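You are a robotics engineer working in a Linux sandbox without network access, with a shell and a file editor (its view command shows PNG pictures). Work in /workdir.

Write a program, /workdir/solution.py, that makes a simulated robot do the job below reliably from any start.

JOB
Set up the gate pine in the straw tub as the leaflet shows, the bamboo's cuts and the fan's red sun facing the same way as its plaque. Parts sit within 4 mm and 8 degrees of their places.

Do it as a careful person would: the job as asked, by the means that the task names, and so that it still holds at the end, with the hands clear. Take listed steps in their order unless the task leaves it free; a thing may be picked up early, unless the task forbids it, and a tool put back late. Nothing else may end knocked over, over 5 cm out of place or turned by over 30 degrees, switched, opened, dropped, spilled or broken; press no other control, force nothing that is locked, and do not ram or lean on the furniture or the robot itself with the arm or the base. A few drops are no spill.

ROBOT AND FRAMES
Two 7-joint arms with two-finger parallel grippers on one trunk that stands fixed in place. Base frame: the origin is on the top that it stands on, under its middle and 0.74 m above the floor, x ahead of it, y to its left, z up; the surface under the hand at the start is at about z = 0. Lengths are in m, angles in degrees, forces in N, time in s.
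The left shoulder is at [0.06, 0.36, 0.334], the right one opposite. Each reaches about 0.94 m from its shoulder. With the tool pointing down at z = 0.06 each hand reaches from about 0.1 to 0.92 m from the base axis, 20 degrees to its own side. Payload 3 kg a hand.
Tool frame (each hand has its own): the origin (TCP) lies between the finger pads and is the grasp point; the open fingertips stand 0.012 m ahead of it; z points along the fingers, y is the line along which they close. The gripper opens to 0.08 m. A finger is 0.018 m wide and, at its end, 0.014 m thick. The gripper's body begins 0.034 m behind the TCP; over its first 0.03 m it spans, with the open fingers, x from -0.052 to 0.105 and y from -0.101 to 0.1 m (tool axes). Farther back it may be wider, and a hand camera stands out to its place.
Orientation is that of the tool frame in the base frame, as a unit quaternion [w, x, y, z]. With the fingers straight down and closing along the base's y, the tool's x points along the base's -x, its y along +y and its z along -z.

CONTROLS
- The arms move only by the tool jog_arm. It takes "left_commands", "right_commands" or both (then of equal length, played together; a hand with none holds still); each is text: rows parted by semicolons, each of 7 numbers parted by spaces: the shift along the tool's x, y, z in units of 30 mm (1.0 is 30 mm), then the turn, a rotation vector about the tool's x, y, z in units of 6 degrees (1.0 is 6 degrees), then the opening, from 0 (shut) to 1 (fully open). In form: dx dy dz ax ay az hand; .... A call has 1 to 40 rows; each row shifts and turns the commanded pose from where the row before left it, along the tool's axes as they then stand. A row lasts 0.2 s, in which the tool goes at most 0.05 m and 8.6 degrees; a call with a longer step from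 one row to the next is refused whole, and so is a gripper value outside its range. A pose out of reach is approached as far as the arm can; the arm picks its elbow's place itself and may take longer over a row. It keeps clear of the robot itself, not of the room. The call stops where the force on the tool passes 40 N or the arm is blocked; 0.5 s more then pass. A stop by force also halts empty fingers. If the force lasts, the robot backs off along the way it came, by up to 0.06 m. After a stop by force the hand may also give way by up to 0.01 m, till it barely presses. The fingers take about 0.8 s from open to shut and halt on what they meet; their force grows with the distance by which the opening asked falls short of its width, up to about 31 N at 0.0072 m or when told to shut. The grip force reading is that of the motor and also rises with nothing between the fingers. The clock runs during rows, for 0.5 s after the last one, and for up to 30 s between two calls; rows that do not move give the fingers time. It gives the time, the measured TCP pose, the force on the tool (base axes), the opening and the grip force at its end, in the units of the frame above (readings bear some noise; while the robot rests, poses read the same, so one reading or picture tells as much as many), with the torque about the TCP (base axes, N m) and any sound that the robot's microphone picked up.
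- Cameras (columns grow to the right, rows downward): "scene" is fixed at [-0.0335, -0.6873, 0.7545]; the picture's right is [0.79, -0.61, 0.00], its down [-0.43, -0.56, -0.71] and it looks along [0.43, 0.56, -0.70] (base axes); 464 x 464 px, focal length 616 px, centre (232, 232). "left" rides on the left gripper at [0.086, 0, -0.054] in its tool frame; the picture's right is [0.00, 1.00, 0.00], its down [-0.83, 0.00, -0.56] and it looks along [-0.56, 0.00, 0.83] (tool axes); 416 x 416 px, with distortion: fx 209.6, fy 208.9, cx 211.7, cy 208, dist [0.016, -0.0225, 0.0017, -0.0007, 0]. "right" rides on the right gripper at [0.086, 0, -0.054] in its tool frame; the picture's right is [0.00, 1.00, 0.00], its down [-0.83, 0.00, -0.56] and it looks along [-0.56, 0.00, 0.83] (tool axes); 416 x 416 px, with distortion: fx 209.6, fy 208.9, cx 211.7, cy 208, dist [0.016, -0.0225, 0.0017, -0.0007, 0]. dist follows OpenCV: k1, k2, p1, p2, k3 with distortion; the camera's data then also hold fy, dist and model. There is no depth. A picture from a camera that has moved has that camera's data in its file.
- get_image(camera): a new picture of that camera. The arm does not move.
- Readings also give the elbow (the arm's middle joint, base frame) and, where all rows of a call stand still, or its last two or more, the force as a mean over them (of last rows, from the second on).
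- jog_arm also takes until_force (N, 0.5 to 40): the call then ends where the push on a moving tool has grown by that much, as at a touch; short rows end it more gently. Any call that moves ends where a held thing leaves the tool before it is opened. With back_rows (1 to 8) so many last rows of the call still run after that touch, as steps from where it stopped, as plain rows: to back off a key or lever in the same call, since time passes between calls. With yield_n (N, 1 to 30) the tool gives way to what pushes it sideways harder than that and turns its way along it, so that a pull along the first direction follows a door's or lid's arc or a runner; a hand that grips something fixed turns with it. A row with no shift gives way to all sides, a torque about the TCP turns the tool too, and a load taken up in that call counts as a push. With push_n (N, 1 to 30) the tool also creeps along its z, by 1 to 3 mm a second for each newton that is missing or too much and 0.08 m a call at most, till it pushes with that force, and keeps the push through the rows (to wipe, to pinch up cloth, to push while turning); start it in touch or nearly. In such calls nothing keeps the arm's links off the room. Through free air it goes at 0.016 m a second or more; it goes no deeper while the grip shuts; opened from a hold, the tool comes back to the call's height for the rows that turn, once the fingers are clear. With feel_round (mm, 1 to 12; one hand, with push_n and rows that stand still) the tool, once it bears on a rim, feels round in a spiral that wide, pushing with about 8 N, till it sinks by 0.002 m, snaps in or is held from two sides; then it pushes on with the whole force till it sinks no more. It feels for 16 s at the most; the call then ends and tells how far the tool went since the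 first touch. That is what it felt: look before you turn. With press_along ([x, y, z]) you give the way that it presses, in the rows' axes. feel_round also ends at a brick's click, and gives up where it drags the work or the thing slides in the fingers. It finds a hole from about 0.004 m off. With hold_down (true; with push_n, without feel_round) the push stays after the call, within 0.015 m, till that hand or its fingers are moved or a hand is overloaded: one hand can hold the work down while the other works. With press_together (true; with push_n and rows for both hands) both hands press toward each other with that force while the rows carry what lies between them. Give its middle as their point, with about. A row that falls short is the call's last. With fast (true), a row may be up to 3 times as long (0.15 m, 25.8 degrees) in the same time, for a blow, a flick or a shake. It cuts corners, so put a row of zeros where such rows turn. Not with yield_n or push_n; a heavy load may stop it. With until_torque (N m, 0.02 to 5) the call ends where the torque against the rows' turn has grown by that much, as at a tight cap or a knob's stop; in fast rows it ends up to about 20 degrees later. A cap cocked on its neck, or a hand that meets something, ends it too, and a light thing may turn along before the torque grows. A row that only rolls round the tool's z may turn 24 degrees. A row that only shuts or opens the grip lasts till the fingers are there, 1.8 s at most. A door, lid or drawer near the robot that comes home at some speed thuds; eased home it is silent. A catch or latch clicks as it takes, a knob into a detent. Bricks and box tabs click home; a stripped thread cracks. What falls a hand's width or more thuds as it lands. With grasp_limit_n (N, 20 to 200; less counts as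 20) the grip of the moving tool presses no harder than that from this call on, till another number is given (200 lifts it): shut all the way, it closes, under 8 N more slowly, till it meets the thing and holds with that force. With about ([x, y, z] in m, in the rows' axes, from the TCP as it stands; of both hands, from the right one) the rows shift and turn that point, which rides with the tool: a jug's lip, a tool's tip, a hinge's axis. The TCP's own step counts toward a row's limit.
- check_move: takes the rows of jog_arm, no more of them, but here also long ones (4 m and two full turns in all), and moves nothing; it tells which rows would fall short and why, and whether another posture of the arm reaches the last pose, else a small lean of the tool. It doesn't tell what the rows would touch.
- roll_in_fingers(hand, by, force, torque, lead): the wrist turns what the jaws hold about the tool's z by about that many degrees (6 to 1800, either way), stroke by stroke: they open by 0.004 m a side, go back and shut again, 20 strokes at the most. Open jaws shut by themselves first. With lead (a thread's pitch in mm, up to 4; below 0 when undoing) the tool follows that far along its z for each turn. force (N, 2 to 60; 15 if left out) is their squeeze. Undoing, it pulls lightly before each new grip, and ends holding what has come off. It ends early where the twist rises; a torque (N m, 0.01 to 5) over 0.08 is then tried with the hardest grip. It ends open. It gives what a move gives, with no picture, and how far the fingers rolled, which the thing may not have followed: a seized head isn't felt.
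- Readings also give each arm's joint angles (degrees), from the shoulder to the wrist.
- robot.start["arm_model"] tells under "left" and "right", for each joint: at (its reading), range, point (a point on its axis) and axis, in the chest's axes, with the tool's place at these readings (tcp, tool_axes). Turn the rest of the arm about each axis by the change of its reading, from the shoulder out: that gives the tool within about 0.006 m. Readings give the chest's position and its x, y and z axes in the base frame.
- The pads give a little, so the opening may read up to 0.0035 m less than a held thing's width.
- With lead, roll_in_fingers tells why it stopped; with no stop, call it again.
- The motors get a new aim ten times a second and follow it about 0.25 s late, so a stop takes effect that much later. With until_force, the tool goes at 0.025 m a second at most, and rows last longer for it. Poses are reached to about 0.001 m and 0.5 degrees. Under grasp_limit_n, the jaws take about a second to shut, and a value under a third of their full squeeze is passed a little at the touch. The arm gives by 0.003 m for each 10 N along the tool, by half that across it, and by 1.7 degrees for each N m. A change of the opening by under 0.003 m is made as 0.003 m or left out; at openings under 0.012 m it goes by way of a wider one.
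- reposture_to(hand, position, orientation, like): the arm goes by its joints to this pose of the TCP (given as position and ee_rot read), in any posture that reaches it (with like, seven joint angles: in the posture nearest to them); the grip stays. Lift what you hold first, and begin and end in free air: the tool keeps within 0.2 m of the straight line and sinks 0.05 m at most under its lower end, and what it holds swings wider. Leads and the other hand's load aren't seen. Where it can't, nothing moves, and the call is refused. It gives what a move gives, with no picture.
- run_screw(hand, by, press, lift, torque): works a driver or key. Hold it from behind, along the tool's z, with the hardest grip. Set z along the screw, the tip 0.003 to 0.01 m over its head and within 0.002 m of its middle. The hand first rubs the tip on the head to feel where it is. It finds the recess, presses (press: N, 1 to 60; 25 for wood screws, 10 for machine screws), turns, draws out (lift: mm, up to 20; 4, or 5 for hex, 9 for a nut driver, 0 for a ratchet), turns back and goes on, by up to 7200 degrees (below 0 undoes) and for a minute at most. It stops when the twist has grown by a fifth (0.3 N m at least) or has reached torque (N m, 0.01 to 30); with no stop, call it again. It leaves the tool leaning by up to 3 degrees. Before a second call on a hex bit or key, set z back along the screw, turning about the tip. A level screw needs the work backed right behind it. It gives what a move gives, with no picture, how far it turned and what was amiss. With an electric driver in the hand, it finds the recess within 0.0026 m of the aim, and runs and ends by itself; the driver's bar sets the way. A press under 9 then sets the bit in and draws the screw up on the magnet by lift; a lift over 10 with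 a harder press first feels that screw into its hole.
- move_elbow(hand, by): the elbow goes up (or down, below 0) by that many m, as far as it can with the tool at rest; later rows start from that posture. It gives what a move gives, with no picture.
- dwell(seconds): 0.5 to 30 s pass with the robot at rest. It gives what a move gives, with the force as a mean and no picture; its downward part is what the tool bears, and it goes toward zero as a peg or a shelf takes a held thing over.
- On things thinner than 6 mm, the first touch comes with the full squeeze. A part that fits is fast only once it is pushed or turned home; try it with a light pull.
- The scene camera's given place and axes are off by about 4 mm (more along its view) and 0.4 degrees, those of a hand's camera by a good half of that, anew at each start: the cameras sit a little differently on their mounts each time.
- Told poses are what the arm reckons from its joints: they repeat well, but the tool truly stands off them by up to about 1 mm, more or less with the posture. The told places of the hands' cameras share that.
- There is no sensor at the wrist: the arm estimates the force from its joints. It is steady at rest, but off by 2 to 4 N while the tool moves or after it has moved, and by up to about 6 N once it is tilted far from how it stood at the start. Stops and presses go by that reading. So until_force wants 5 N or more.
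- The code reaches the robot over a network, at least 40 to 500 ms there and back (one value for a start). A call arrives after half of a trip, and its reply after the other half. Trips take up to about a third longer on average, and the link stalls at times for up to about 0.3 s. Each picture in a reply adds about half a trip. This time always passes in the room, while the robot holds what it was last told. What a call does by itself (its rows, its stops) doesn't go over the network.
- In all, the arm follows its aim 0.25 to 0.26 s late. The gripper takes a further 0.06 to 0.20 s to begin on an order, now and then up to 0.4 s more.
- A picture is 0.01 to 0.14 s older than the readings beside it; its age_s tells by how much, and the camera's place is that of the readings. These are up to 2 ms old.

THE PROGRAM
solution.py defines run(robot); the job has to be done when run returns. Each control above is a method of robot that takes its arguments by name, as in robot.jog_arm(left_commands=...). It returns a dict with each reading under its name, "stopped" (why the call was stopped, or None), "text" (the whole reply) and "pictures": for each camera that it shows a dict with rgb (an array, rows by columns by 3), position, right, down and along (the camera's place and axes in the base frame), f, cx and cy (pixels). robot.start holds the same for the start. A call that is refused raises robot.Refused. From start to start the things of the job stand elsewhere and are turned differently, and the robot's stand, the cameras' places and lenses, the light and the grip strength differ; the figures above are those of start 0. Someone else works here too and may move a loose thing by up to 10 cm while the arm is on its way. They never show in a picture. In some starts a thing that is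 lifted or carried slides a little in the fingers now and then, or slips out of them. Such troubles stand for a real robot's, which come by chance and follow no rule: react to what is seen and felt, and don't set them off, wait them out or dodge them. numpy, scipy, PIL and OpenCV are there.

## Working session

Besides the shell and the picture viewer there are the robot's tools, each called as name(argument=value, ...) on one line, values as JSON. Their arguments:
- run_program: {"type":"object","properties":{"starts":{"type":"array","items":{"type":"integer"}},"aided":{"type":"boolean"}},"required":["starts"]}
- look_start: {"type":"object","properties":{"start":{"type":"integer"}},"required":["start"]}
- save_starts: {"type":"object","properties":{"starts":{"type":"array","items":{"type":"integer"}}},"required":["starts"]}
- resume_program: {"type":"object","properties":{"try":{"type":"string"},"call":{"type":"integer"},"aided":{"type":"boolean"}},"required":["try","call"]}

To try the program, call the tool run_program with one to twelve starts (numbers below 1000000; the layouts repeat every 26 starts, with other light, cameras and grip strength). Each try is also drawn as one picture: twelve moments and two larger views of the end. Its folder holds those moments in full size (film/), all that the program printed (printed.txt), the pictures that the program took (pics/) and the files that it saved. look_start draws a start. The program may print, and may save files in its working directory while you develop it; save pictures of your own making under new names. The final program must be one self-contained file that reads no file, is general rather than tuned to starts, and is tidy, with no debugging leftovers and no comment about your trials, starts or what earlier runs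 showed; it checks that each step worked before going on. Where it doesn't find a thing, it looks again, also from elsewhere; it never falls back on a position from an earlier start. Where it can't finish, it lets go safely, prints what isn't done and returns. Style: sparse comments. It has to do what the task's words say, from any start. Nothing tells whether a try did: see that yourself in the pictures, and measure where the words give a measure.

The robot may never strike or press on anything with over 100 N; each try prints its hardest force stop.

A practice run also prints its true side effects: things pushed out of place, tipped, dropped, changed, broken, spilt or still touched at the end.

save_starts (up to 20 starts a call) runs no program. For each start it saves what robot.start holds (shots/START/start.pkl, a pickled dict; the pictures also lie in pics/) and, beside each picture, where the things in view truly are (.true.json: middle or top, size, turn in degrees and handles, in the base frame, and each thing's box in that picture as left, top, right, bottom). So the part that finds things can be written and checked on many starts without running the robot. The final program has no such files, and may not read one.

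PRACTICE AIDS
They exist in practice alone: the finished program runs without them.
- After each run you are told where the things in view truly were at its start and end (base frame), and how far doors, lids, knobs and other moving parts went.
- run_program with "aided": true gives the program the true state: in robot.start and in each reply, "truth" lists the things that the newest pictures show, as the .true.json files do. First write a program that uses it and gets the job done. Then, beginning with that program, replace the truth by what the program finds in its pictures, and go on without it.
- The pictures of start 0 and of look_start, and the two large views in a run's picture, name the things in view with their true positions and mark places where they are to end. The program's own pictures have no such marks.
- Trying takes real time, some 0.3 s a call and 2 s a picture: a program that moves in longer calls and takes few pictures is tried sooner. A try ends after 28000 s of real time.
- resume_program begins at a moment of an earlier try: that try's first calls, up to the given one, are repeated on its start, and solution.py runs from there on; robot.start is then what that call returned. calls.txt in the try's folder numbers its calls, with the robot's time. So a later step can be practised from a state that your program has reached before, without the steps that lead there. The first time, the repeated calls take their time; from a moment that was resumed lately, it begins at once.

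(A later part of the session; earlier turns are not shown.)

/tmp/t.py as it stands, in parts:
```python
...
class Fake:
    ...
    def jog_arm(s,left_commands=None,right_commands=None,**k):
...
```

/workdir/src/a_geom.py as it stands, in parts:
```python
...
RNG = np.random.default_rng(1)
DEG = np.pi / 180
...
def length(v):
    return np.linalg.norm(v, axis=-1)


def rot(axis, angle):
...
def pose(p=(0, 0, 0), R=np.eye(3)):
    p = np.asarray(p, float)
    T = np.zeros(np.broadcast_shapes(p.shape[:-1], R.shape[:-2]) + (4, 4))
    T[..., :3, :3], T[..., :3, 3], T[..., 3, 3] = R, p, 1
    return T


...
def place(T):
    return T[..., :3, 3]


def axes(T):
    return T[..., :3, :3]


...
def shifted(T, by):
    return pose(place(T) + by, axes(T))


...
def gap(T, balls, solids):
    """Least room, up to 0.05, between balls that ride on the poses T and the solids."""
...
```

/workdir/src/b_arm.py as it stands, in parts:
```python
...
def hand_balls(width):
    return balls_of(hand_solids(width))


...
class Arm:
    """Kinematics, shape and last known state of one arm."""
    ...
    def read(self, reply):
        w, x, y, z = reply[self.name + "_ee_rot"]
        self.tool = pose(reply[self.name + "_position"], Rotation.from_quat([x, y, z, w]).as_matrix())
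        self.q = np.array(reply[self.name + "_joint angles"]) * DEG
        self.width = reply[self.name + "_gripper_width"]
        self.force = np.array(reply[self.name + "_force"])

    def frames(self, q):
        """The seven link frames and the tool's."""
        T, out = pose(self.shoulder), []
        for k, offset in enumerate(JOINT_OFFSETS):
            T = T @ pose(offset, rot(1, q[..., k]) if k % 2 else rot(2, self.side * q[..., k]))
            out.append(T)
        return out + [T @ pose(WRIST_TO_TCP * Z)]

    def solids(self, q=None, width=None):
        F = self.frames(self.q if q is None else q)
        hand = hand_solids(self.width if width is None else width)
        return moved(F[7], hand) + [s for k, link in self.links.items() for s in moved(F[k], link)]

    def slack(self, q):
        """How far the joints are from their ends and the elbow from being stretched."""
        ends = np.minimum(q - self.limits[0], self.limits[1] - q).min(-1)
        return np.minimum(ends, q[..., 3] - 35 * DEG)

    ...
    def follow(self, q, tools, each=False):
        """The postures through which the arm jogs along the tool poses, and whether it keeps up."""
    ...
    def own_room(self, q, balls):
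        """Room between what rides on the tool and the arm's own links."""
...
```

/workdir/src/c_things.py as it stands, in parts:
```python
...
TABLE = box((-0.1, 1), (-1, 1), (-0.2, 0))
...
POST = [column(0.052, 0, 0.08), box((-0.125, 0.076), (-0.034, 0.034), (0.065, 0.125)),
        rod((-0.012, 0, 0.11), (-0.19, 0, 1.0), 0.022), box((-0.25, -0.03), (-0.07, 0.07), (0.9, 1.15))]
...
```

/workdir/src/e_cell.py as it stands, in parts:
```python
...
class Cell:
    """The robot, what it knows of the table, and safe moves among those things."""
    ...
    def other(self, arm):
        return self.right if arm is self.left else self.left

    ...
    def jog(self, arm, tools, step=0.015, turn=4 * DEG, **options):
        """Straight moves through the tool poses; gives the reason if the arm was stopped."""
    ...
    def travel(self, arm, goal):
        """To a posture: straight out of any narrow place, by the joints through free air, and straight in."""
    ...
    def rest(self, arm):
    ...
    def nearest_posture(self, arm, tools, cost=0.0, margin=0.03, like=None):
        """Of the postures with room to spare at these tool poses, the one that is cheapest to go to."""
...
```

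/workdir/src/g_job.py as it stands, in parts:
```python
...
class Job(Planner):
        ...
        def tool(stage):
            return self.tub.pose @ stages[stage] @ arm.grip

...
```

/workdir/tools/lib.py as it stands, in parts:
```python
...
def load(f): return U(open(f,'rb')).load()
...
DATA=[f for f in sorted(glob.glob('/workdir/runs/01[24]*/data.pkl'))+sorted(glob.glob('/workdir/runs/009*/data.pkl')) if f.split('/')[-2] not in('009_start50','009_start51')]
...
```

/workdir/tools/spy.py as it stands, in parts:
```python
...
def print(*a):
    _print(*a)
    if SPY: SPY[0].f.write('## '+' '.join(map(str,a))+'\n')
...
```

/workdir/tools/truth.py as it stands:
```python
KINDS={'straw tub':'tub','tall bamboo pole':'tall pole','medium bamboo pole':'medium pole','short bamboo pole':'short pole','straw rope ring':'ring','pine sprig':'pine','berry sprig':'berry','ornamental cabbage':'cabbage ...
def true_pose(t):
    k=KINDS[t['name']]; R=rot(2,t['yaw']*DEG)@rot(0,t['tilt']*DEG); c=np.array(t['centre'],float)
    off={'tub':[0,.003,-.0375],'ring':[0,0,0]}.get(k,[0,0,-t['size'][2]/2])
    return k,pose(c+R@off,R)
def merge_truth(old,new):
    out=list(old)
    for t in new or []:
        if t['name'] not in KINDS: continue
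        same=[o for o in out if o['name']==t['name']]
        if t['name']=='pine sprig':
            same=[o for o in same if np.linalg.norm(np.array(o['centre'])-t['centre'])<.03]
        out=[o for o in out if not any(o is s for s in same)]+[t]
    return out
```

```bash
cd /workdir; ls runs | tail -30; for s in 52 59; do grep -n -B4 -A2 "did not get through" runs/014_start$s/spy.txt | cut -c1-260 | head -40; echo; done
```

```text
002_start1
004_start2
005_start1
006_start4
007_start30
008_start30
009_start30
009_start33
009_start35
009_start37
009_start39
009_start42
009_start46
009_start49
009_start50
009_start51
010_start0
011_start0
012_start56
013_start56
014_start52
014_start53
014_start59
014_start64
581-510 reposture_to {'hand': 'right', 'like': [21, 29, 69, 101, -38, 110, -112]} t=1109.3 p=[0.2247, 0.1076, 0.323] q=[22, 28, 68, 101, -37, 110, -113] w=0.034 F=[0.3, -3.0, 0.0]  
582-511 reposture_to {'hand': 'right', 'like': [7, 57, 97, 99, -54, 128, -164]} t=1111.5 p=[0.258, 0.083, 0.3518] q=[6, 54, 96, 100, -52, 126, -165] w=0.034 F=[0.8, -0.9, -0.7]  
583-512 reposture_to {'hand': 'right', 'like': [12, 60, 99, 118, -63, 137, -186]} t=1113.0 p=[0.1956, 0.036, 0.3115] q=[11, 57, 98, 118, -62, 136, -187] w=0.034 F=[0.5, 1.3, 0.4]  
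584-513 jog_arm {'right_commands': '7 rows'} t=1114.8 p=[0.1962, 0.0362, 0.256] q=[12, 60, 93, 121, -66, 131, -184] w=0.034 F=[0.4, -2.5, -0.9]  
585:## TROUBLE the right arm did not get through: None
586-##    place right 1.6
587-514 jog_arm {'right_commands': '5 rows'} t=1116.8 p=[0.1958, 0.0359, 0.3158] q=[11, 57, 99, 118, -62, 135, -187] w=0.034 F=[0.6, -3.1, -0.5]  
588-515 reposture_to {'hand': 'right', 'like': [12, 60, 99, 118, -63, 137, -186]} t=1117.7 p=[0.1957, 0.0361, 0.3118] q=[11, 58, 99, 118, -63, 136, -186] w=0.034 F=[0.8, -2.3, 0.4]  
589-516 jog_arm {'right_commands': '7 rows'} t=1119.5 p=[0.1955, 0.0357, 0.257] q=[12, 60, 93, 121, -65, 131, -184] w=0.034 F=[1.7, -3.4, 1.1]  
590:## TROUBLE the right arm did not get through: None
591-##    place right 1.6
592-517 jog_arm {'right_commands': '4 rows'} t=1121.2 p=[0.1955, 0.0361, 0.3165] q=[11, 57, 99, 118, -62, 136, -187] w=0.034 F=[0.5, -0.7, 0.0]  
593-518 reposture_to {'hand': 'right', 'like': [12, 60, 99, 118, -63, 137, -186]} t=1122.2 p=[0.1956, 0.0359, 0.312] q=[11, 57, 98, 118, -62, 135, -187] w=0.034 F=[0.1, -0.1, 0.3]  
594-519 jog_arm {'right_commands': '7 rows'} t=1123.9 p=[0.1959, 0.037, 0.2566] q=[12, 60, 93, 121, -66, 131, -184] w=0.034 F=[0.1, -2.6, 0.4]  
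595:## TROUBLE the right arm did not get through: None
596-##    place right 1.6
597-520 jog_arm {'right_commands': '5 rows'} t=1125.9 p=[0.1961, 0.0363, 0.3163] q=[11, 57, 99, 118, -62, 136, -187] w=0.034 F=[1.7, -1.6, -1.8]  
598-521 reposture_to {'hand': 'right', 'like': [12, 60, 99, 118, -63, 137, -186]} t=1126.9 p=[0.1961, 0.0364, 0.3119] q=[11, 57, 98, 118, -63, 135, -187] w=0.034 F=[2.0, -2.0, -0.9]  
599-522 jog_arm {'right_commands': '7 rows'} t=1128.6 p=[0.1956, 0.0361, 0.2555] q=[12, 60, 93, 121, -66, 131, -184] w=0.034 F=[2.6, -2.9, 0.2]  
600:## TROUBLE the right arm did not get through: None
601-523 jog_arm {'right_commands': '4 rows'} t=1130.8 p=[0.1955, 0.0364, 0.3156] q=[11, 57, 99, 118, -62, 136, -187] w=0.034 F=[0.4, -2.4, 0.8]  
602-524 reposture_to {'hand': 'right', 'like': [10, 36, 91, 118, -49, 127, -157]} t=1132.5 p=[0.1888, 0.0173, 0.3289] q=[10, 35, 91, 118, -49, 126, -157] w=0.034 F=[0.7, -1.6, 0.4]  

242-218 reposture_to {'hand': 'right', 'like': [23, 61, 63, 100, -63, 62, 91]} t=444.8 p=[0.2301, 0.2665, 0.0972] q=[24, 59, 60, 100, -60, 60, 90] w=0.0257 F=[-1.3, -0.5, 2.1]  
243-219 jog_arm {'right_commands': '3 rows'} t=446.2 p=[0.2296, 0.298, 0.082] q=[30, 63, 58, 92, -59, 61, 88] w=0.0257 F=[-1.0, -1.3, -0.2]  
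244-220 get_image {'camera': 'right'} 
245-221 jog_arm {'right_commands': '17 rows', 'until_force': 12} t=447.8 p=[0.2298, 0.2978, 0.0821] q=[30, 62, 58, 92, -60, 61, 88] w=0.0257 F=[-1.1, -1.3, -0.2]  
246:## TROUBLE the right arm did not get through: None
247-222 jog_arm {'right_commands': '2 rows'} t=449.6 p=[0.2293, 0.2985, 0.0815] q=[30, 63, 58, 92, -59, 61, 88] w=0.0799 F=[-1.3, -2.1, 1.0]  
248-223 jog_arm {'right_commands': '3 rows'} t=451.1 p=[0.2293, 0.2624, 0.0994] q=[24, 58, 61, 101, -60, 59, 90] w=0.0799 F=[-2.2, -1.8, 0.4]  
--
260-234 reposture_to {'hand': 'right', 'like': [23, 61, 63, 100, -63, 62, 91]} t=479.0 p=[0.2296, 0.2667, 0.0975] q=[24, 59, 60, 100, -60, 60, 90] w=0.0264 F=[-0.3, -0.6, 0.5]  
261-235 jog_arm {'right_commands': '3 rows'} t=480.4 p=[0.2298, 0.2983, 0.0807] q=[30, 63, 58, 92, -59, 61, 88] w=0.0264 F=[-1.1, -0.9, 0.5]  
262-236 get_image {'camera': 'right'} 
263-237 jog_arm {'right_commands': '17 rows', 'until_force': 12} t=482.0 p=[0.2302, 0.2981, 0.081] q=[30, 63, 58, 92, -59, 61, 88] w=0.0264 F=[-1.2, -1.2, 0.8]  
264:## TROUBLE the right arm did not get through: None
265-238 jog_arm {'right_commands': '2 rows'} t=483.9 p=[0.2302, 0.2981, 0.0809] q=[30, 63, 58, 92, -59, 61, 88] w=0.0795 F=[-1.0, -1.2, 0.7]  
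266-239 jog_arm {'right_commands': '3 rows'} t=485.4 p=[0.2296, 0.2625, 0.099] q=[24, 58, 61, 101, -60, 59, 90] w=0.0795 F=[-1.2, -0.8, 0.1]  
--
278-250 reposture_to {'hand': 'right', 'like': [23, 61, 63, 100, -63, 62, 91]} t=513.3 p=[0.2299, 0.2665, 0.0975] q=[24, 59, 60, 100, -60, 59, 90] w=0.0264 F=[-1.1, -1.1, 0.6]  
279-251 jog_arm {'right_commands': '3 rows'} t=514.9 p=[0.23, 0.2983, 0.0811] q=[30, 63, 58, 92, -59, 60, 88] w=0.0264 F=[-1.2, -2.1, 1.0]  
280-252 get_image {'camera': 'right'} 
281-253 jog_arm {'right_commands': '17 rows', 'until_force': 12} t=516.5 p=[0.23, 0.2983, 0.0812] q=[30, 63, 58, 92, -59, 60, 88] w=0.0264 F=[-1.5, -2.0, 0.9]  
282:## TROUBLE the right arm did not get through: None
283-254 jog_arm {'right_commands': '2 rows'} t=518.4 p=[0.2295, 0.2984, 0.081] q=[31, 63, 58, 92, -59, 61, 88] w=0.0799 F=[-1.3, 0.1, 0.0]  
284-255 jog_arm {'right_commands': '3 rows'} t=519.9 p=[0.2289, 0.2629, 0.0991] q=[24, 58, 60, 101, -59, 59, 89] w=0.0799 F=[-2.2, 0.2, -1.3]  
--
296-266 reposture_to {'hand': 'right', 'like': [23, 61, 63, 100, -63, 62, 91]} t=547.6 p=[0.2292, 0.2662, 0.0973] q=[24, 59, 60, 100, -59, 60, 90] w=0.0261 F=[-0.9, -0.4, -1.4]  
297-267 jog_arm {'right_commands': '3 rows'} t=549.1 p=[0.2301, 0.2984, 0.0818] q=[31, 63, 58, 92, -59, 61, 88] w=0.0261 F=[-0.2, -0.8, -0.1]  
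298-268 get_image {'camera': 'right'} 
299-269 jog_arm {'right_commands': '17 rows', 'until_force': 12} t=550.6 p=[0.2304, 0.2982, 0.0819] q=[30, 63, 58, 92, -59, 61, 88] w=0.0261 F=[-0.5, -0.7, -0.2]  
300:## TROUBLE the right arm did not get through: None
301-270 jog_arm {'right_commands': '2 rows'} t=552.5 p=[0.2304, 0.2982, 0.0818] q=[30, 63, 58, 92, -59, 61, 88] w=0.0799 F=[-0.5, -0.9, -0.2]  
302-271 jog_arm {'right_commands': '3 rows'} t=554.1 p=[0.2297, 0.2635, 0.0988] q=[24, 58, 60, 101, -60, 59, 90] w=0.0799 F=[-1.8, 0.0, -1.1]  
```

```bash
cd /workdir; cat > solution.py <<'E'
import numpy as np
from scipy.spatial.transform import Rotation
def run(robot):
    s=robot.start; print(s['text'][:1500])
    w,x,y,z=s['right_ee_rot']; R=Rotation.from_quat([x,y,z,w]).as_matrix(); print(R.round(2), s['left_position'], s['left_joint angles'])
    p=s['right_position']; d=np.array([0,0,-.0143]) if p[2]>.2 else R[:,2]*.005+[0,0,-.002]
    rows=';'.join([' '.join('%.4f'%v for v in [*(R.T@d/.03),0,0,0,0 if p[2]>.2 else .33])]*8)
    r=robot.check_move(right_commands=rows); print('CHECK',r['text'][:800], [k for k in r])
    r=robot.jog_arm(right_commands=rows); print('JOG',r['text'][:500], r['right_position'], [k for k in r if 'left' not in k and 'right' not in k])
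E
grep -n "^51[1-3] \|^22[01] " runs/014_start52/calls.txt runs/014_start59/calls.txt | cut -c1-200; head -3 runs/014_start52/calls.txt | cut -c1-200
```

```text
runs/014_start52/calls.txt:220:220 445.9 s jog_arm
runs/014_start52/calls.txt:221:221 446.1 s get_image
runs/014_start52/calls.txt:511:511 1111.5 s reposture_to
runs/014_start52/calls.txt:512:512 1113.0 s reposture_to
runs/014_start52/calls.txt:513:513 1114.8 s jog_arm
runs/014_start59/calls.txt:220:220 446.6 s get_image
runs/014_start59/calls.txt:221:221 447.8 s jog_arm
runs/014_start59/calls.txt:511:511 1042.3 s get_image
runs/014_start59/calls.txt:512:512 1046.9 s jog_arm
runs/014_start59/calls.txt:513:513 1049.9 s reposture_to
1 1.1 s jog_arm
2 2.6 s jog_arm
3 5.0 s reposture_to
```

resume_program(try="014_start52", call=512)

```text
start 52: the program ran to its end; ended at 1108 s after 2 calls; force stops 0; side effects: pine berries is still touched; picture: runs/015_start52/film.png
truly, at the start (base frame, m): straw tub middle [0.263, -0.027, 0.038], turned -76.0 degrees; tall bamboo pole middle [0.372, 0.279, 0.125], turned -87.0 degrees; medium bamboo pole middle [0.343, 0.232, 0.108], turned -162.0 degrees; short bamboo pole middle [0.401, 0.326, 0.09], turned -102.0 degrees; straw rope ring middle [0.167, 0.196, 0.007], turned -1.0 degrees; pine sprig middle [0.454, -0.173, 0.019], turned 171.0 degrees; pine sprig middle [0.343, -0.402, 0.019], turned -90.0 degrees; berry sprig middle [0.579, -0.237, 0.018], turned 39.0 degrees; ornamental cabbage middle [0.456, -0.041, 0.014], turned -151.0 degrees; gold fan middle [0.36, -0.32, 0.069], turned -115.0 degrees; leaflet middle [0.646, 0.116, 0.133], turned -84.0 degrees; sprig stand middle [0.32, -0.25, 0.021], turned -90.0 degrees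; twine ball middle [0.66, -0.51, 0.035], turned -90.0 degrees; clay flower pot middle [0.66, 0.53, 0.07], turned -90.0 degrees; pole stand middle [0.372, 0.279, 0.02], turned -122.0 degrees
truly, at the end (base frame, m): straw tub middle [0.263, -0.027, 0.038], turned -76.0 degrees; tall bamboo pole middle [0.286, -0.022, 0.147], turned -76.0 degrees; medium bamboo pole middle [0.251, -0.013, 0.13], turned -76.0 degrees; short bamboo pole middle [0.259, -0.046, 0.112], turned -75.0 degrees; straw rope ring middle [0.27, -0.028, 0.082], turned -174.0 degrees; pine sprig middle [0.272, 0.043, 0.108], turned -66.0 degrees; pine sprig middle [0.305, -0.084, 0.108], turned -26.0 degrees; berry sprig middle [0.198, 0.035, 0.218], turned 0.0 degrees; ornamental cabbage middle [0.198, -0.043, 0.078], turned -61.0 degrees; gold fan middle [0.24, -0.092, 0.093], turned -76.0 degrees; pole stand middle [0.372, 0.279, 0.02], turned -122.0 degrees; sprig stand middle [0.32, -0.25, 0.021], turned -90.0 degrees
time_s: 1105.5
left_position: [0.3037, 0.3602, 0.6024]
left_ee_rot: [0.087, 0.001, 0.996, 0.001]
left_force: [1.1, -0.9, 0.8]
left_ft_torque: [0.21, -0.12, 0.07]
left_gripper_width: 0.08
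left_grasp_force: 0.0
left_joint angles: [-0.1, -55.0, 0.0, 125.1, 0.0, 99.9, -0.2]
left_elbow: [-0.1519, 0.3599, 0.583]
right_position: [0.196, 0.0363, 0.312]
right_ee_rot: [0.418, 0.347, 0.82, -0.179]
right_force: [-1.0, -2.7, 0.6]
right_ft_torque: [0.48, -0.15, 0.35]
right_gripper_width: 0.0342
right_grasp_force: 44.9
right_joint angles: [11.1, 57.3, 98.6, 118.0, -62.6, 135.7, -186.8]
right_elbow: [0.2988, -0.23, 0.515]
chest position: [0.0001, 0.0001, 0.3338]
chest axes: [[1.0, 0.0, 0.0], [0.0, 1.0, 0.0], [0.0, 0.0, 1.0]]
[[-0.41  0.72  0.56]
 [ 0.42  0.69 -0.58]
 [-0.81 -0.   -0.59]] [0.3037, 0.3602, 0.6024] [-0.1, -55.0, 0.0, 125.1, 0.0, 99.9, -0.2]
CHECK right hand would fall short: row 5, 6, 7, 8 (row 5: the arm would meet the other arm; short by 0.014 m and 0.0 degrees; no clear posture reaches the last pose from here; it does with the tool turned by [3.0, 12.0, -9.0] degrees about the base axes) ['stopped', 'text', 'right hand would fall short', 'pictures']
JOG time_s: 1107.5
left_position: [0.3039, 0.3602, 0.6024]
left_ee_rot: [0.087, 0.001, 0.996, 0.001]
left_force: [1.0, -0.9, 0.8]
left_ft_torque: [0.21, -0.13, 0.07]
left_gripper_width: 0.08
left_grasp_force: 0.1
left_joint angles: [-0.1, -55.0, 0.1, 125.1, 0.0, 99.9, -0.2]
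left_elbow: [-0.1508, 0.3599, 0.5829]
right_position: [0.1958, 0.0363, 0.2567]
right_ee_rot: [0.419, 0.346, 0.821, -0.177]
right_force: [1.8, -3.9, 0.7]
right_ft_torque: [0.46, -0.03, -0.13]
right_gripper_width: 0.0342
right_gras [0.1958, 0.0363, 0.2567] ['stopped', 'text', 'time_s', 'chest position', 'chest axes', 'pictures']
```

resume_program(try="014_start59", call=219)

```text
start 59: the program ran to its end; ended at 450 s after 2 calls; force stops 0; side effects: none; picture: runs/016_start59/film.png
truly, at the start (base frame, m): straw tub middle [0.347, 0.09, 0.038], turned -90.0 degrees; tall bamboo pole middle [0.432, 0.366, 0.125], turned -81.0 degrees; medium bamboo pole middle [0.408, 0.316, 0.108], turned -156.0 degrees; short bamboo pole middle [0.456, 0.415, 0.09], turned -96.0 degrees; straw rope ring middle [0.216, 0.345, 0.007], turned -62.0 degrees; pine sprig middle [0.465, 0.084, 0.019], turned 17.0 degrees; pine sprig middle [0.11, -0.178, 0.019], turned -45.0 degrees; berry sprig middle [0.228, 0.186, 0.018], turned 0.0 degrees; ornamental cabbage middle [0.521, -0.274, 0.014], turned -15.0 degrees; gold fan middle [0.36, -0.22, 0.069], turned -115.0 degrees; leaflet middle [0.658, 0.097, 0.133], turned -91.0 degrees; pole stand middle [0.432, 0.366, 0.02], turned -116.0 degrees; twine ball middle [0.66, -0.41, 0.035], turned -90.0 degrees; sprig stand middle [0.32, -0.15, 0.021], turned -90.0 degrees
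truly, at the end (base frame, m): straw tub middle [0.347, 0.09, 0.038], turned -90.0 degrees; tall bamboo pole middle [0.372, 0.09, 0.147], turned -90.0 degrees; medium bamboo pole middle [0.338, 0.108, 0.13], turned -88.0 degrees; short bamboo pole middle [0.339, 0.072, 0.112], turned -88.0 degrees; straw rope ring middle [0.216, 0.345, 0.007], turned -62.0 degrees; pine sprig middle [0.465, 0.084, 0.019], turned 17.0 degrees; pine sprig middle [0.11, -0.178, 0.019], turned -45.0 degrees; berry sprig middle [0.228, 0.186, 0.018], turned 0.0 degrees; ornamental cabbage middle [0.521, -0.274, 0.014], turned -15.0 degrees; gold fan middle [0.36, -0.22, 0.069], turned -115.0 degrees; pole stand middle [0.432, 0.366, 0.02], turned -116.0 degrees
time_s: 446.9
left_position: [0.304, 0.3599, 0.6028]
left_ee_rot: [0.086, -0.001, 0.996, -0.001]
left_force: [1.1, -1.0, -1.2]
left_ft_torque: [0.03, 0.15, -0.04]
left_gripper_width: 0.0799
left_grasp_force: 0.1
left_joint angles: [-0.2, -54.9, 0.1, 124.9, 0.1, 100.1, 0.0]
left_elbow: [-0.1511, 0.3589, 0.5828]
right_position: [0.2297, 0.2977, 0.0815]
right_ee_rot: [-0.001, -0.158, 0.987, -0.002]
right_force: [-0.2, -1.6, -0.1]
right_ft_torque: [0.2, -0.16, -0.22]
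right_gripper_width: 0.0257
right_grasp_force: 0.1
right_joint angles: [30.5, 62.7, 57.7, 91.7, -59.1, 60.9, 87.6]
right_elbow: [0.2839, -0.1469, 0.4399]
right hand out of reach, approached as far as the arm can: row 3 (row 3: the arm would meet the robot's body; short by 0.005 m and 0.0 degrees)
right joints allow a turn about the tool's z of: [0.0, -10.0]
chest position: [0.0, 0.0, 0.3339]
chest axes: [[1.0, 0.0, 0.0], [0.0, 1.0, 0.0], [0.0, 0.0, 1.0]]
[[-0.95 -0.31 -0.  ]
 [-0.31  0.95 -0.  ]
 [ 0.   -0.   -1.  ]] [0.304, 0.3599, 0.6028] [-0.2, -54.9, 0.1, 124.9, 0.1, 100.1, 0.0]
CHECK every row is in reach ['stopped', 'text', 'every row is in reach', 'pictures']
JOG time_s: 449.6
left_position: [0.304, 0.3598, 0.6029]
left_ee_rot: [0.086, -0.001, 0.996, -0.001]
left_force: [1.2, -0.9, -1.1]
left_ft_torque: [0.03, 0.16, -0.03]
left_gripper_width: 0.0799
left_grasp_force: 0.0
left_joint angles: [-0.2, -54.9, 0.1, 124.9, 0.1, 100.1, 0.0]
left_elbow: [-0.1511, 0.3589, 0.5828]
right_position: [0.2292, 0.2974, 0.0258]
right_ee_rot: [-0.002, -0.158, 0.987, -0.001]
right_force: [-1.0, -1.5, 1.6]
right_ft_torque: [0.17, -0.27, -0.18]
right_gripper_width: 0.0257
righ [0.2292, 0.2974, 0.0258] ['stopped', 'text', 'time_s', 'chest position', 'chest axes', 'pictures']
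```

```bash
cd /workdir; cat > tools/exp3.py <<'E'
import re,pickle
def marks_of(k): return None
def token_of(k): return None,None
def run(robot):
    c=Cell(robot); c.walls=[]; out=[]
    for a in c.arms: c.jog(a,[shifted(a.tool,[-.03,0,max(.4-a.tool[2,3],0)])],step=.04)
    for a in c.arms: c.rest(a)
    for a in c.arms:
        for n in range(14):
            p=np.array([RNG.uniform(.25,.4),RNG.uniform(-.3,.3),RNG.uniform(.36,.45)])
            R=rot(2,RNG.uniform(-3.2,3.2))@rot(1,np.pi+RNG.uniform(0,1.2))@rot(2,RNG.uniform(-3.2,3.2))
            q,_=c.nearest_posture(a,pose(p,R)[None])
            if q is None: continue
            try: c.travel(a,q)
            except Trouble as t: print(t); continue
            for m in range(12):
                goal=np.array([RNG.uniform(0,.2),RNG.uniform(-.45,.45),RNG.uniform(0.02,.3)]); d=(goal-place(a.tool))/40
                rows=';'.join([' '.join('%.4f'%v for v in [*(axes(a.tool).T@d/.03),0,0,0,1])]*40)
                r=robot.check_move(**{a.name+'_commands':rows})
                out.append(dict(arm=a.name,q=a.q,oq=c.other(a).q,T=a.tool,d=d,text=r['text']))
        c.rest(a)
    pickle.dump(dict(out=out,start=robot.start),open('data.pkl','wb'))
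E
cat src/a_geom.py src/b_arm.py src/c_things.py src/e_cell.py tools/exp3.py > solution.py
```

```text
(no output)
```

run_program(starts=[0])

```text
start 0: the program ran to its end; ended at 136 s after 302 calls; force stops 0; side effects: none; picture: runs/017_start0/film.png
truly, at the start (base frame, m): straw tub middle [0.263, -0.027, 0.038], turned -76.0 degrees; tall bamboo pole middle [0.372, 0.279, 0.125], turned -87.0 degrees; medium bamboo pole middle [0.343, 0.232, 0.108], turned -162.0 degrees; short bamboo pole middle [0.401, 0.326, 0.09], turned -102.0 degrees; pine sprig middle [0.454, -0.173, 0.019], turned 171.0 degrees; pine sprig middle [0.343, -0.402, 0.019], turned -90.0 degrees; berry sprig middle [0.579, -0.237, 0.018], turned 39.0 degrees; ornamental cabbage middle [0.456, -0.041, 0.014], turned -151.0 degrees; gold fan middle [0.36, -0.32, 0.069], turned -115.0 degrees; leaflet middle [0.646, 0.116, 0.133], turned -84.0 degrees; sprig stand middle [0.32, -0.25, 0.021], turned -90.0 degrees; clay flower pot middle [0.66, 0.53, 0.07], turned -90.0 degrees; pole stand middle [0.372, 0.279, 0.02], turned -122.0 degrees; twine ball middle [0.66, -0.51, 0.035], turned -90.0 degrees
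truly, at the end (base frame, m): straw tub middle [0.263, -0.027, 0.038], turned -76.0 degrees; tall bamboo pole middle [0.372, 0.279, 0.125], turned -87.0 degrees; medium bamboo pole middle [0.343, 0.232, 0.108], turned -162.0 degrees; short bamboo pole middle [0.401, 0.326, 0.09], turned -102.0 degrees; straw rope ring middle [0.167, 0.196, 0.007], turned -1.0 degrees; pine sprig middle [0.454, -0.173, 0.019], turned 171.0 degrees; pine sprig middle [0.343, -0.402, 0.019], turned -90.0 degrees; berry sprig middle [0.579, -0.237, 0.018], turned 39.0 degrees; ornamental cabbage middle [0.456, -0.041, 0.014], turned -151.0 degrees; gold fan middle [0.36, -0.32, 0.069], turned -115.0 degrees
```

```bash
cd /workdir; cat > /tmp/t9.py <<'E'
exec(open('/workdir/tools/lib.py').read())
import re
d=load('/workdir/runs/017_start0/data.pkl'); arms={n:Arm(n,d['start']) for n in('left','right')}
rows=[]
for e in d['out']:
    a=arms[e['arm']]; o=arms['left' if a.name=='right' else 'right']; m=re.search(r'\(row (\d+): ([^;]*);(?: short by ([\d.]+))?',e['text'])
    tools=shifted(e['T'],np.arange(1,41)[:,None]*e['d']); path,good=a.follow(e['q'],tools,each=True); hb=hand_balls(.08)
    n=int(m[1]) if m else 41; why=m[2] if m else 'ok'
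    def gaps(q):
        F=a.frames(q); out={}
        for name,sol in(('post',POST),('own',a.base),('obase',o.base),('oarm',o.solids(e['oq'],.08)),('table',[TABLE])):
            out['h'+name]=gap(F[7],hb,sol); out['l'+name]=np.min([gap(F[k],a.link_balls[k],sol) for k in((4,5) if name=='own' else (2,3,4,5))],axis=0)
        out['self']=a.own_room(q,hb)
        return out
    if n<2: continue
    g=gaps(path[:n-1]); k=min(g,key=lambda k:g[k][-1]+1e-4*(k=='self')); mn=min(g,key=lambda k:g[k].min()+1e-4*(k=='self'))
    rows.append((why,k,g[k][-1]*1000,good[:n-1].all(),a.slack(path[n-2])/DEG))
for why in set(r[0] for r in rows):
    print(why)
    for k in set(r[1] for r in rows if r[0]==why):
        print('  ',k,sorted(int(r[2]) for r in rows if r[0]==why and r[1]==k and r[3]))
E
python3 /tmp/t9.py
```

```text
the arm would meet the other arm
   lpost [-67, -58, -52, -44, -42, -38, -33, -30, -27, -26, -20, 10]
   hoarm [-29, -20, -15, -15, -13, -12, -12, -11, -11, -11, -10, -9, -8, -8, -7, -6, -6, -6, -5, -5, -3, -2, -2, -1, 0, 0, 0, 1, 2, 2, 3, 5, 12, 15, 16, 19]
   loarm [-65, -60, -43, -38, -38, -30, -29, -27, -20]
   hobase [-10]
joint 4, 7 at its end (1 is at the shoulder)
   lpost []
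   self []
   hown []
ok
   self [25, 42]
   hpost [-19, -8, 0, 0, 1, 8, 9, 20, 25, 38, 48]
   lpost [-67, -60, -51, -42, -35, -31, -27, -24, -7, -5, 3, 3, 23, 24, 25, 27, 49, 49, 49, 49, 49, 49, 49, 49, 49, 49, 49, 49, 49]
   hown [20]
   hoarm [10, 14, 20, 25]
   htable [0, 0]
   hobase [-10, -6, 9, 19]
   loarm [-16, 13, 22]
joint 4 at its end (1 is at the shoulder)
   self []
   lpost []
joint 1, 2 at its end (1 is at the shoulder)
   lpost []
the arm would meet the robot's body
   self [-8, -1, 0, 27]
   hpost [-35, -31, -22, -6, -6, -3, -3, -2, 3, 9]
   lpost [-65, -63, -57, -56, -56, -46, -40, -37, -25, -21, -19, -15, -12]
   hown [6, 38]
   hoarm [2]
   htable [7]
   loarm [-13]
joint 5, 6 at its end (1 is at the shoulder)
   lpost []
joint 2, 4 at its end (1 is at the shoulder)
   lpost []
   self []
   hown []
joint 7 at its end (1 is at the shoulder)
   lpost []
joint 1 at its end (1 is at the shoulder)
   lpost []
```

```bash
cd /workdir; cat >> /tmp/t9.py <<'E'
print()
for e in d['out']:
    a=arms[e['arm']]; o=arms['left' if a.name=='right' else 'right']; m=re.search(r'\(row (\d+): ([^;]*);(?: short by ([\d.]+))?',e['text'])
    if not m or 'body' not in m[2]: continue
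    tools=shifted(e['T'],np.arange(1,41)[:,None]*e['d']); path,good=a.follow(e['q'],tools,each=True); n=int(m[1])
    if n<2 or not good[:n-1].all(): continue
    g=gaps(path[n-2]); F=a.frames(path[n-2])
    print(a.name[0],n,(place(F[7])*100).round(),(place(F[5])*100).round(),{k:int(v*1000) for k,v in g.items() if v<.045})
E
python3 /tmp/t9.py | tail -36
```

```text
   hoarm [2]
   lpost [-65, -63, -57, -56, -56, -46, -40, -37, -25, -21, -19, -15, -12]
   loarm [-13]

l 40 [ 5. -9.  9.] [ 8. -1. 30.] {'hpost': 9, 'lpost': -21}
l 38 [10.  0.  5.] [10.  7. 26.] {'hpost': -22, 'lpost': 0, 'htable': 27}
l 37 [ 7. -7. 17.] [ 1.  5. 35.] {'hpost': 2, 'lpost': -56}
l 37 [19. -9.  8.] [ 9. -3. 27.] {'hpost': -31, 'lpost': 25, 'htable': 23}
l 27 [ 15. -11.  16.] [ 4. -4. 34.] {'hpost': -2, 'lpost': 0}
l 28 [21. -1. 14.] [10.  5. 33.] {'hpost': -6, 'lpost': 34}
l 25 [18. -8. 25.] [ 7.  2. 42.] {'hpost': 3, 'lpost': 31}
l 35 [ 14. -10.  21.] [ 3. -2. 39.] {'hpost': -6, 'lpost': 0}
l 38 [ 8.  6. 26.] [-1. 12. 45.] {'hpost': -3, 'lpost': 16}
l 38 [ 5. -5. 16.] [ 5.  6. 36.] {'hpost': 9, 'lpost': 33}
l 39 [ 5. -2. 14.] [ 5.  8. 34.] {'hpost': -3, 'lpost': 38}
l 32 [11.  7. 11.] [16. -7. 28.] {'hpost': -35, 'htable': 31}
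l 35 [18. 28.  9.] [21. 13. 25.] {'hown': 32, 'htable': 7, 'self': 32}
l 33 [16. 26. 14.] [19. 11. 30.] {'hown': 38, 'self': 38}
r 22 [ 14. -22.  33.] [ 19. -31.  53.] {'hown': 11, 'self': 0}
r 34 [14. 28. 14.] [23. 23. 34.] {'hobase': 8, 'lobase': 29, 'hoarm': 9, 'loarm': -13}
r 22 [ 18. -33.  32.] [ 22. -31.  54.] {'hown': 6, 'self': 6}
r 35 [ 8.  2. 17.] [ 5. -8. 37.] {'hpost': -1, 'lpost': -12}
r 33 [ 8. -8. 27.] [-1. -5. 47.] {'hpost': 0, 'lpost': -65}
r 27 [ 15. -28.  34.] [  4. -23.  53.] {'hown': 4, 'self': -8}
r 26 [10. -8. 23.] [ 1. -5. 43.] {'hpost': 3, 'lpost': -63}
r 32 [ 8. 15. 25.] [ 0.  7. 44.] {'lpost': -46, 'hoarm': 44}
r 35 [ 4.  3. 25.] [-4. -5. 44.] {'hpost': -10, 'lpost': -56}
r 34 [17. 18. 29.] [ 9. 10. 48.] {'lpost': -15, 'hoarm': 30}
r 36 [ 7. 13. 13.] [-1.  5. 33.] {'hpost': 35, 'lpost': -19}
r 30 [10. -5. 13.] [  1. -12.  32.] {'hpost': -6, 'lpost': -25}
r 14 [20. 17. 29.] [11. 10. 49.] {'lpost': 7, 'hoarm': 2}
r 40 [10. -1. 12.] [ 1. -8. 31.] {'hpost': -24, 'lpost': -37}
r 34 [ 7. -1. 28.] [-2. -8. 47.] {'hpost': 6, 'lpost': -40}
r 38 [ 13. -24.  13.] [  4. -12.  31.] {'hpost': 40, 'lpost': 35, 'hown': 29, 'self': 27}
r 36 [  8. -22.  30.] [ -2. -10.  46.] {'hpost': 33, 'lpost': 5, 'hown': 27, 'self': -1}
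r 35 [15. -4. 10.] [ 6.  8. 27.] {'hpost': 6, 'lpost': -57, 'htable': 30}
```

```bash
cd /workdir; df -h . | tail -1; du -sh runs; grep -n -B2 -i "blocked\|force on" runs/01[234]*/spy.txt | cut -c1-290 | head -40; ls runs/014_start52/pics | head -5; python3 - <<'E'
exec(open('/workdir/tools/lib.py').read())
for f in DATA:
    d=load(f); last={}
    for k,e in enumerate(d['log']):
        for t in e['truth']:
            n=t['name']
            if n=='pine sprig': continue
            if n in last and length(np.array(t['centre'])-last[n]['centre'])>.008 and abs(t['centre'][2]-last[n]['centre'][2])<.002 and t['centre'][2]<.135: print(f.split('/')[-2],k,e['tag'],n,last[n]['centre'],t['centre'],last[n]['yaw'],t['yaw'])
            last[n]=t
E
```

```text
/dev/vda        252G  2.2G   80G   3% /
682M	runs
runs/014_start52/spy.txt-156-140 get_image {'camera': 'left'} 
runs/014_start52/spy.txt-157-##    gauge short pole [ 0. -1.  0.] tilt 0 0 yaw -76.0 -76
runs/014_start52/spy.txt:158:141 jog_arm {'right_commands': '13 rows', 'until_force': 8} t=291.8 p=[0.2566, -0.0463, 0.1651] q=[-5, -54, 90, 160, -138, 8, 31] w=0.0264 F=[0.4, -4.3, 0.5]  stopped in row 13 (right hand): the force on the tool changed by as much as was asked; the commanded p
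--
runs/014_start52/spy.txt-343-303 get_image {'camera': 'right'} 
runs/014_start52/spy.txt-344-##    gauge pine [-0.  1. -0.] tilt 0 0 yaw -67.0 -66
runs/014_start52/spy.txt:345:304 jog_arm {'left_commands': '13 rows', 'until_force': 8} t=614.6 p=[0.2738, 0.044, 0.1498] q=[19, 20, 9, 140, 58, 86, 20] w=0.036 F=[2.2, 2.6, 2.9]  stopped in row 13 (left hand): the force on the tool changed by as much as was asked; the commanded pose now l
--
runs/014_start52/spy.txt-421-371 get_image {'camera': 'right'} 
runs/014_start52/spy.txt-422-##    gauge pine [ 1. -1. -1.] tilt 0 0 yaw -26.0 -26
runs/014_start52/spy.txt:423:372 jog_arm {'left_commands': '13 rows', 'until_force': 8} t=806.5 p=[0.3059, -0.0845, 0.1524] q=[45, 22, 12, 115, 11, 70, 24] w=0.0372 F=[-0.4, 1.4, 1.4]  stopped in row 13 (left hand): the force on the tool changed by as much as was asked; the commanded pose 
--
runs/014_start52/spy.txt-540-475 get_image {'camera': 'left'} 
runs/014_start52/spy.txt-541-##    gauge cabbage [ 1. -0. -0.] tilt 1 0 yaw -61.0 -76
runs/014_start52/spy.txt:542:476 jog_arm {'right_commands': '13 rows', 'until_force': 8} t=1033.3 p=[0.1972, -0.0431, 0.1115] q=[-4, 39, 84, 152, -77, 84, -14] w=0.0426 F=[0.3, -1.3, 1.8]  stopped in row 13 (right hand): the force on the tool changed by as much as was asked; the commanded 
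--
runs/014_start53/spy.txt-203-163 get_image {'camera': 'right'} 
runs/014_start53/spy.txt-204-##    gauge medium pole [-1.  0.  1.] tilt 0 0 yaw -158.0 -158
runs/014_start53/spy.txt:205:164 jog_arm {'left_commands': '13 rows', 'until_force': 8} t=395.4 p=[0.2692, 0.1122, 0.1834] q=[19, 21, 42, 128, -23, 102, 0] w=0.0266 F=[1.3, -2.0, 5.8]  stopped in row 13 (left hand): the force on the tool changed by as much as was asked; the commanded pose 
--
runs/014_start53/spy.txt-252-206 jog_arm {'right_commands': '7 rows'} t=474.4 p=[0.2938, 0.3597, 0.08] q=[46, 65, 42, 67, -43, 62, 25] w=0.0259 F=[0.0, 0.2, -0.7]  
runs/014_start53/spy.txt-253-207 get_image {'camera': 'right'} 
runs/014_start53/spy.txt:254:208 jog_arm {'right_commands': '17 rows', 'until_force': 12} t=478.5 p=[0.2925, 0.3609, 0.0353] q=[48, 69, 39, 65, -44, 59, 25] w=0.0259 F=[-0.5, -0.4, -0.4]  stopped in row 15 (right hand): the force on the tool changed by as much as was asked; the commanded p
runs/014_start53/spy.txt:255:## TROUBLE the right arm did not get through: stopped in row 15 (right hand): the force on the tool changed by as much as was asked; the commanded pose now lies on the row's line, as far along as the tool got
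--
runs/014_start53/spy.txt-378-317 get_image {'camera': 'right'} 
runs/014_start53/spy.txt-379-##    gauge pine [-1. -0. -0.] tilt 0 0 yaw -78.0 -78
runs/014_start53/spy.txt:380:318 jog_arm {'left_commands': '13 rows', 'until_force': 8} t=716.4 p=[0.3291, 0.1011, 0.1484] q=[9, 38, 14, 117, 34, 108, 21] w=0.0366 F=[0.6, 1.3, 5.2]  stopped in row 13 (left hand): the force on the tool changed by as much as was asked; the commanded pose no
--
runs/014_start53/spy.txt-606-511 get_image {'camera': 'left'} 
runs/014_start53/spy.txt-607-##    gauge cabbage [-1.  1. -1.] tilt 1 0 yaw -32.0 -18
runs/014_start53/spy.txt:608:512 jog_arm {'right_commands': '13 rows', 'until_force': 8} t=1166.5 p=[0.2308, 0.1633, 0.1126] q=[38, 71, 57, 68, -37, 120, -156] w=0.0422 F=[-2.1, 2.4, 0.4]  stopped in row 13 (right hand): the force on the tool changed by as much as was asked; the commanded 
--
runs/014_start59/spy.txt-69-66 get_image {'camera': 'right'} 
runs/014_start59/spy.txt-70-##    gauge tall pole [-0.  0.  1.] tilt 0 0 yaw -90.0 -90
runs/014_start59/spy.txt:71:67 jog_arm {'left_commands': '13 rows', 'until_force': 8} t=134.3 p=[0.3756, 0.0913, 0.218] q=[-8, 22, 34, 119, 24, 96, 31] w=0.0267 F=[0.0, -0.7, 1.2]  stopped in row 13 (left hand): the force on the tool changed by as much as was asked; the commanded pose now 
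--
runs/014_start59/spy.txt-391-346 get_image {'camera': 'right'} 
runs/014_start59/spy.txt-392-347 reposture_to {'hand': 'left', 'like': [69, -18, 8, 15, -29, 144, 39]} t=726.7 p=[0.1384, 0.3259, 0.937] q=[66, -19, 5, 16, -24, 143, 39] w=0.0799 F=[0.1, -1.2, -0.1]  
runs/014_start59/spy.txt:393:348 reposture_to {'hand': 'left', 'like': [35, -54, 33, 43, 9, 131, -13]} t=728.5 p=[0.0208, 0.3412, 0.9426] q=[60, -31, 21, 26, -20, 139, 21] w=0.0799 F=[1.4, -1.6, -2.2]  stopped (left hand): the arm was blocked; the commanded pose is now the measured one
000_left.json
000_left.png
000_right.json
000_right.png
000_scene.json
012_start56 93 locate cabbage ornamental cabbage [0.486, -0.268, 0.014] [0.626, -0.316, 0.015] -117.0 -91.0
012_start56 94 locate cabbage ornamental cabbage [0.626, -0.316, 0.015] [0.606, -0.277, 0.015] -91.0 130.0
014_start53 16 stays medium pole straw rope ring [0.264, 0.388, 0.007] [0.252, 0.379, 0.007] 16.0 15.0
014_start53 25 locate ring tall bamboo pole [0.327, 0.367, 0.014] [0.35, 0.359, 0.014] -157.0 -158.0
014_start59 92 stays berry berry sprig [0.228, 0.186, 0.018] [0.009, 0.228, 0.018] 0.0 -109.0
009_start42 21 berry berry sprig [0.154, -0.478, 0.014] [0.148, -0.486, 0.014] 153.0 155.0
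009_start46 12 ring straw tub [0.18, 0.037, 0.038] [0.189, 0.085, 0.038] -116.0 -115.0
```

```bash
cd /workdir; grep -h -B3 "was blocked" runs/01[234]*/spy.txt | cut -c1-220; grep -h -B12 "TROUBLE" runs/014_start59/spy.txt | tail -60 | cut -c1-200 | grep -v get_image | tail -32
```

```text
345 jog_arm {'right_commands': '4 rows'} t=720.9 p=[0.1235, -0.1166, 0.0799] q=[-28, -26, 106, 156, 37, 63, -84] w=0.0799 F=[-1.1, -2.3, 0.4]  
346 get_image {'camera': 'right'} 
347 reposture_to {'hand': 'left', 'like': [69, -18, 8, 15, -29, 144, 39]} t=726.7 p=[0.1384, 0.3259, 0.937] q=[66, -19, 5, 16, -24, 143, 39] w=0.0799 F=[0.1, -1.2, -0.1]  
348 reposture_to {'hand': 'left', 'like': [35, -54, 33, 43, 9, 131, -13]} t=728.5 p=[0.0208, 0.3412, 0.9426] q=[60, -31, 21, 26, -20, 139, 21] w=0.0799 F=[1.4, -1.6, -2.2]  stopped (left hand): the arm was blocked; the c
## TROUBLE the left arm was stopped on its way: stopped (left hand): the arm was blocked; the commanded pose is now the measured one
567 reposture_to {'hand': 'left', 'like': [-79, 42, 87, 159, 153, -26, -149]} t=1213.7 p=[0.2509, 0.2488, 0.1235] q=[-80, 45, 89, 160, 147, -27, -142] w=0.0799 F=[1.3, -1.2, -0.4]  
## berry: pick right price 6.3 [ 0.  3. 29.] 90
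569 reposture_to {'hand': 'left', 'like': [-62, -2, 90, 150, 117, -12, -100]} t=1225.1 p=[0.4625, 0.2862, 0.1757] q=[-54, -2, 82, 150, 114, -12, -97] w=0.0799 F=[0.8, -0.4, -0.8]  
570 reposture_to {'hand': 'left', 'like': [-31, -28, 45, 137, 59, 44, -50]} t=1227.4 p=[0.5496, 0.1746, 0.4029] q=[-30, -28, 44, 137, 58, 43, -50] w=0.0799 F=[0.3, -0.8, 0.4]  
571 reposture_to {'hand': 'left', 'like': [0, -55, 0, 125, 0, 100, 0]} t=1229.8 p=[0.3031, 0.3599, 0.6037] q=[0, -55, 0, 125, 0, 100, 0] w=0.0799 F=[1.2, -1.2, -0.9]  
572 jog_arm {'right_commands': '2 rows'} t=1231.0 p=[0.1186, 0.1446, 0.2321] q=[20, 0, 59, 136, 29, 44, 8] w=0.0244 F=[-1.1, -1.8, -0.5]  
573 jog_arm {'right_commands': '2 rows'} t=1232.5 p=[0.1184, 0.1271, 0.2406] q=[25, -5, 53, 138, 34, 47, 4] w=0.0244 F=[-0.6, -1.5, 0.8]  
574 reposture_to {'hand': 'right', 'like': [28, -24, 22, 100, 10, 73, -9]} t=1234.7 p=[0.3256, 0.0637, 0.6773] q=[28, -24, 22, 100, 10, 73, -10] w=0.0244 F=[-0.2, -0.1, 0.2]  
575 reposture_to {'hand': 'right', 'like': [47, 29, 27, 115, -20, 40, -3]} t=1237.2 p=[0.2276, 0.2181, 0.1259] q=[48, 28, 26, 116, -20, 40, -3] w=0.0244 F=[-1.7, -1.6, 1.1]  
576 jog_arm {'right_commands': '3 rows'} t=1238.8 p=[0.2285, 0.2173, 0.0865] q=[49, 33, 24, 115, -22, 36, -2] w=0.0244 F=[-0.9, -1.4, 1.3]  
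## TROUBLE the berry has moved
- reposture_to {'hand': 'left', 'like': [57, -83, 17, 140, 36, 73, -91]} REFUSED it found no way there; nothing moved
578 reposture_to {'hand': 'left', 'like': [28, -69, 8, 133, 18, 86, -46]} t=1242.7 p=[0.1931, 0.1585, 0.63] q=[29, -69, 8, 133, 17, 86, -45] w=0.0799 F=[1.9, -1.0, -0.2]  
579 reposture_to {'hand': 'left', 'like': [57, -83, 17, 140, 36, 73, -91]} t=1245.6 p=[-0.0197, 0.1086, 0.6499] q=[94, -75, 10, 142, 0, 62, -62] w=0.0799 F=[1.3, -1.6, -0.4]  
580 reposture_to {'hand': 'left', 'like': [66, -75, 71, 156, 33, 101, 18]} t=1248.5 p=[-0.0795, 0.1905, 0.2446] q=[66, -75, 71, 156, 34, 101, 18] w=0.0799 F=[1.0, -1.1, -0.7]  
581 reposture_to {'hand': 'left', 'like': [47, -69, 101, 159, 54, 83, -3]} t=1250.4 p=[-0.0259, 0.1707, 0.0921] q=[46, -70, 101, 159, 54, 84, -4] w=0.0799 F=[1.7, 0.2, 1.1]  
582 jog_arm {'left_commands': '2 rows'} t=1251.7 p=[-0.026, 0.1711, 0.0724] q=[45, -70, 105, 159, 57, 82, -3] w=0.0799 F=[1.3, -0.3, 0.8]  
584 jog_arm {'left_commands': '2 rows'} t=1253.7 p=[-0.025, 0.1717, 0.092] q=[47, -70, 101, 160, 54, 84, -3] w=0.0799 F=[1.6, 0.0, -1.1]  
585 reposture_to {'hand': 'left', 'like': [52, -70, 97, 159, 46, 96, -112]} t=1257.1 p=[-0.0328, 0.2139, 0.1229] q=[52, -64, 96, 160, 44, 92, -109] w=0.0799 F=[1.7, 1.0, 0.0]  
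586 reposture_to {'hand': 'left', 'like': [56, -77, 95, 157, 46, 101, -186]} t=1259.8 p=[-0.0442, 0.2092, 0.1421] q=[56, -69, 94, 158, 42, 96, -182] w=0.0799 F=[1.5, 0.1, -1.0]  
587 jog_arm {'left_commands': '4 rows'} t=1261.5 p=[-0.044, 0.2094, 0.0817] q=[50, -69, 106, 156, 51, 90, -181] w=0.0799 F=[1.6, -0.6, -0.8]  
## TROUBLE no grip for the berry
589 jog_arm {'left_commands': '4 rows'} t=1278.9 p=[-0.0437, 0.21, 0.1409] q=[56, -69, 94, 158, 42, 96, -182] w=0.0799 F=[0.3, 0.0, -1.6]  
590 reposture_to {'hand': 'left', 'like': [51, -30, 91, 139, 40, 100, -66]} t=1282.7 p=[-0.2334, 0.2405, 0.2052] q=[51, -26, 91, 139, 38, 98, -64] w=0.0799 F=[3.2, -0.1, -0.8]  
591 reposture_to {'hand': 'left', 'like': [47, -69, 101, 159, 54, 83, -3]} t=1285.2 p=[-0.0255, 0.1711, 0.0923] q=[47, -70, 101, 159, 54, 84, -4] w=0.0799 F=[0.7, -0.5, 0.1]  
592 jog_arm {'left_commands': '2 rows'} t=1286.5 p=[-0.0262, 0.171, 0.072] q=[45, -70, 105, 159, 57, 82, -3] w=0.0799 F=[0.7, 0.1, 0.7]  
594 jog_arm {'left_commands': '2 rows'} t=1288.7 p=[-0.0252, 0.1714, 0.0927] q=[47, -70, 101, 160, 54, 84, -3] w=0.0799 F=[1.4, -0.1, -1.5]  
595 reposture_to {'hand': 'left', 'like': [79, -71, 88, 162, 33, 94, -80]} t=1291.4 p=[-0.052, 0.2308, 0.1797] q=[80, -66, 86, 163, 30, 91, -76] w=0.0799 F=[1.4, -1.4, -1.8]  
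596 reposture_to {'hand': 'left', 'like': [52, -75, 96, 157, 48, 96, -127]} t=1293.8 p=[-0.0392, 0.1921, 0.1293] q=[53, -80, 96, 157, 50, 100, -130] w=0.0799 F=[0.7, 0.8, -0.2]  
597 reposture_to {'hand': 'left', 'like': [56, -77, 95, 157, 46, 101, -186]} t=1296.0 p=[-0.0439, 0.209, 0.1423] q=[56, -69, 94, 158, 42, 96, -182] w=0.0799 F=[1.7, -0.3, -1.3]  
598 jog_arm {'left_commands': '5 rows'} t=1297.8 p=[-0.0441, 0.2097, 0.0817] q=[50, -69, 106, 156, 51, 90, -181] w=0.0799 F=[2.2, 0.4, 1.3]  
## TROUBLE no grip for the berry
```

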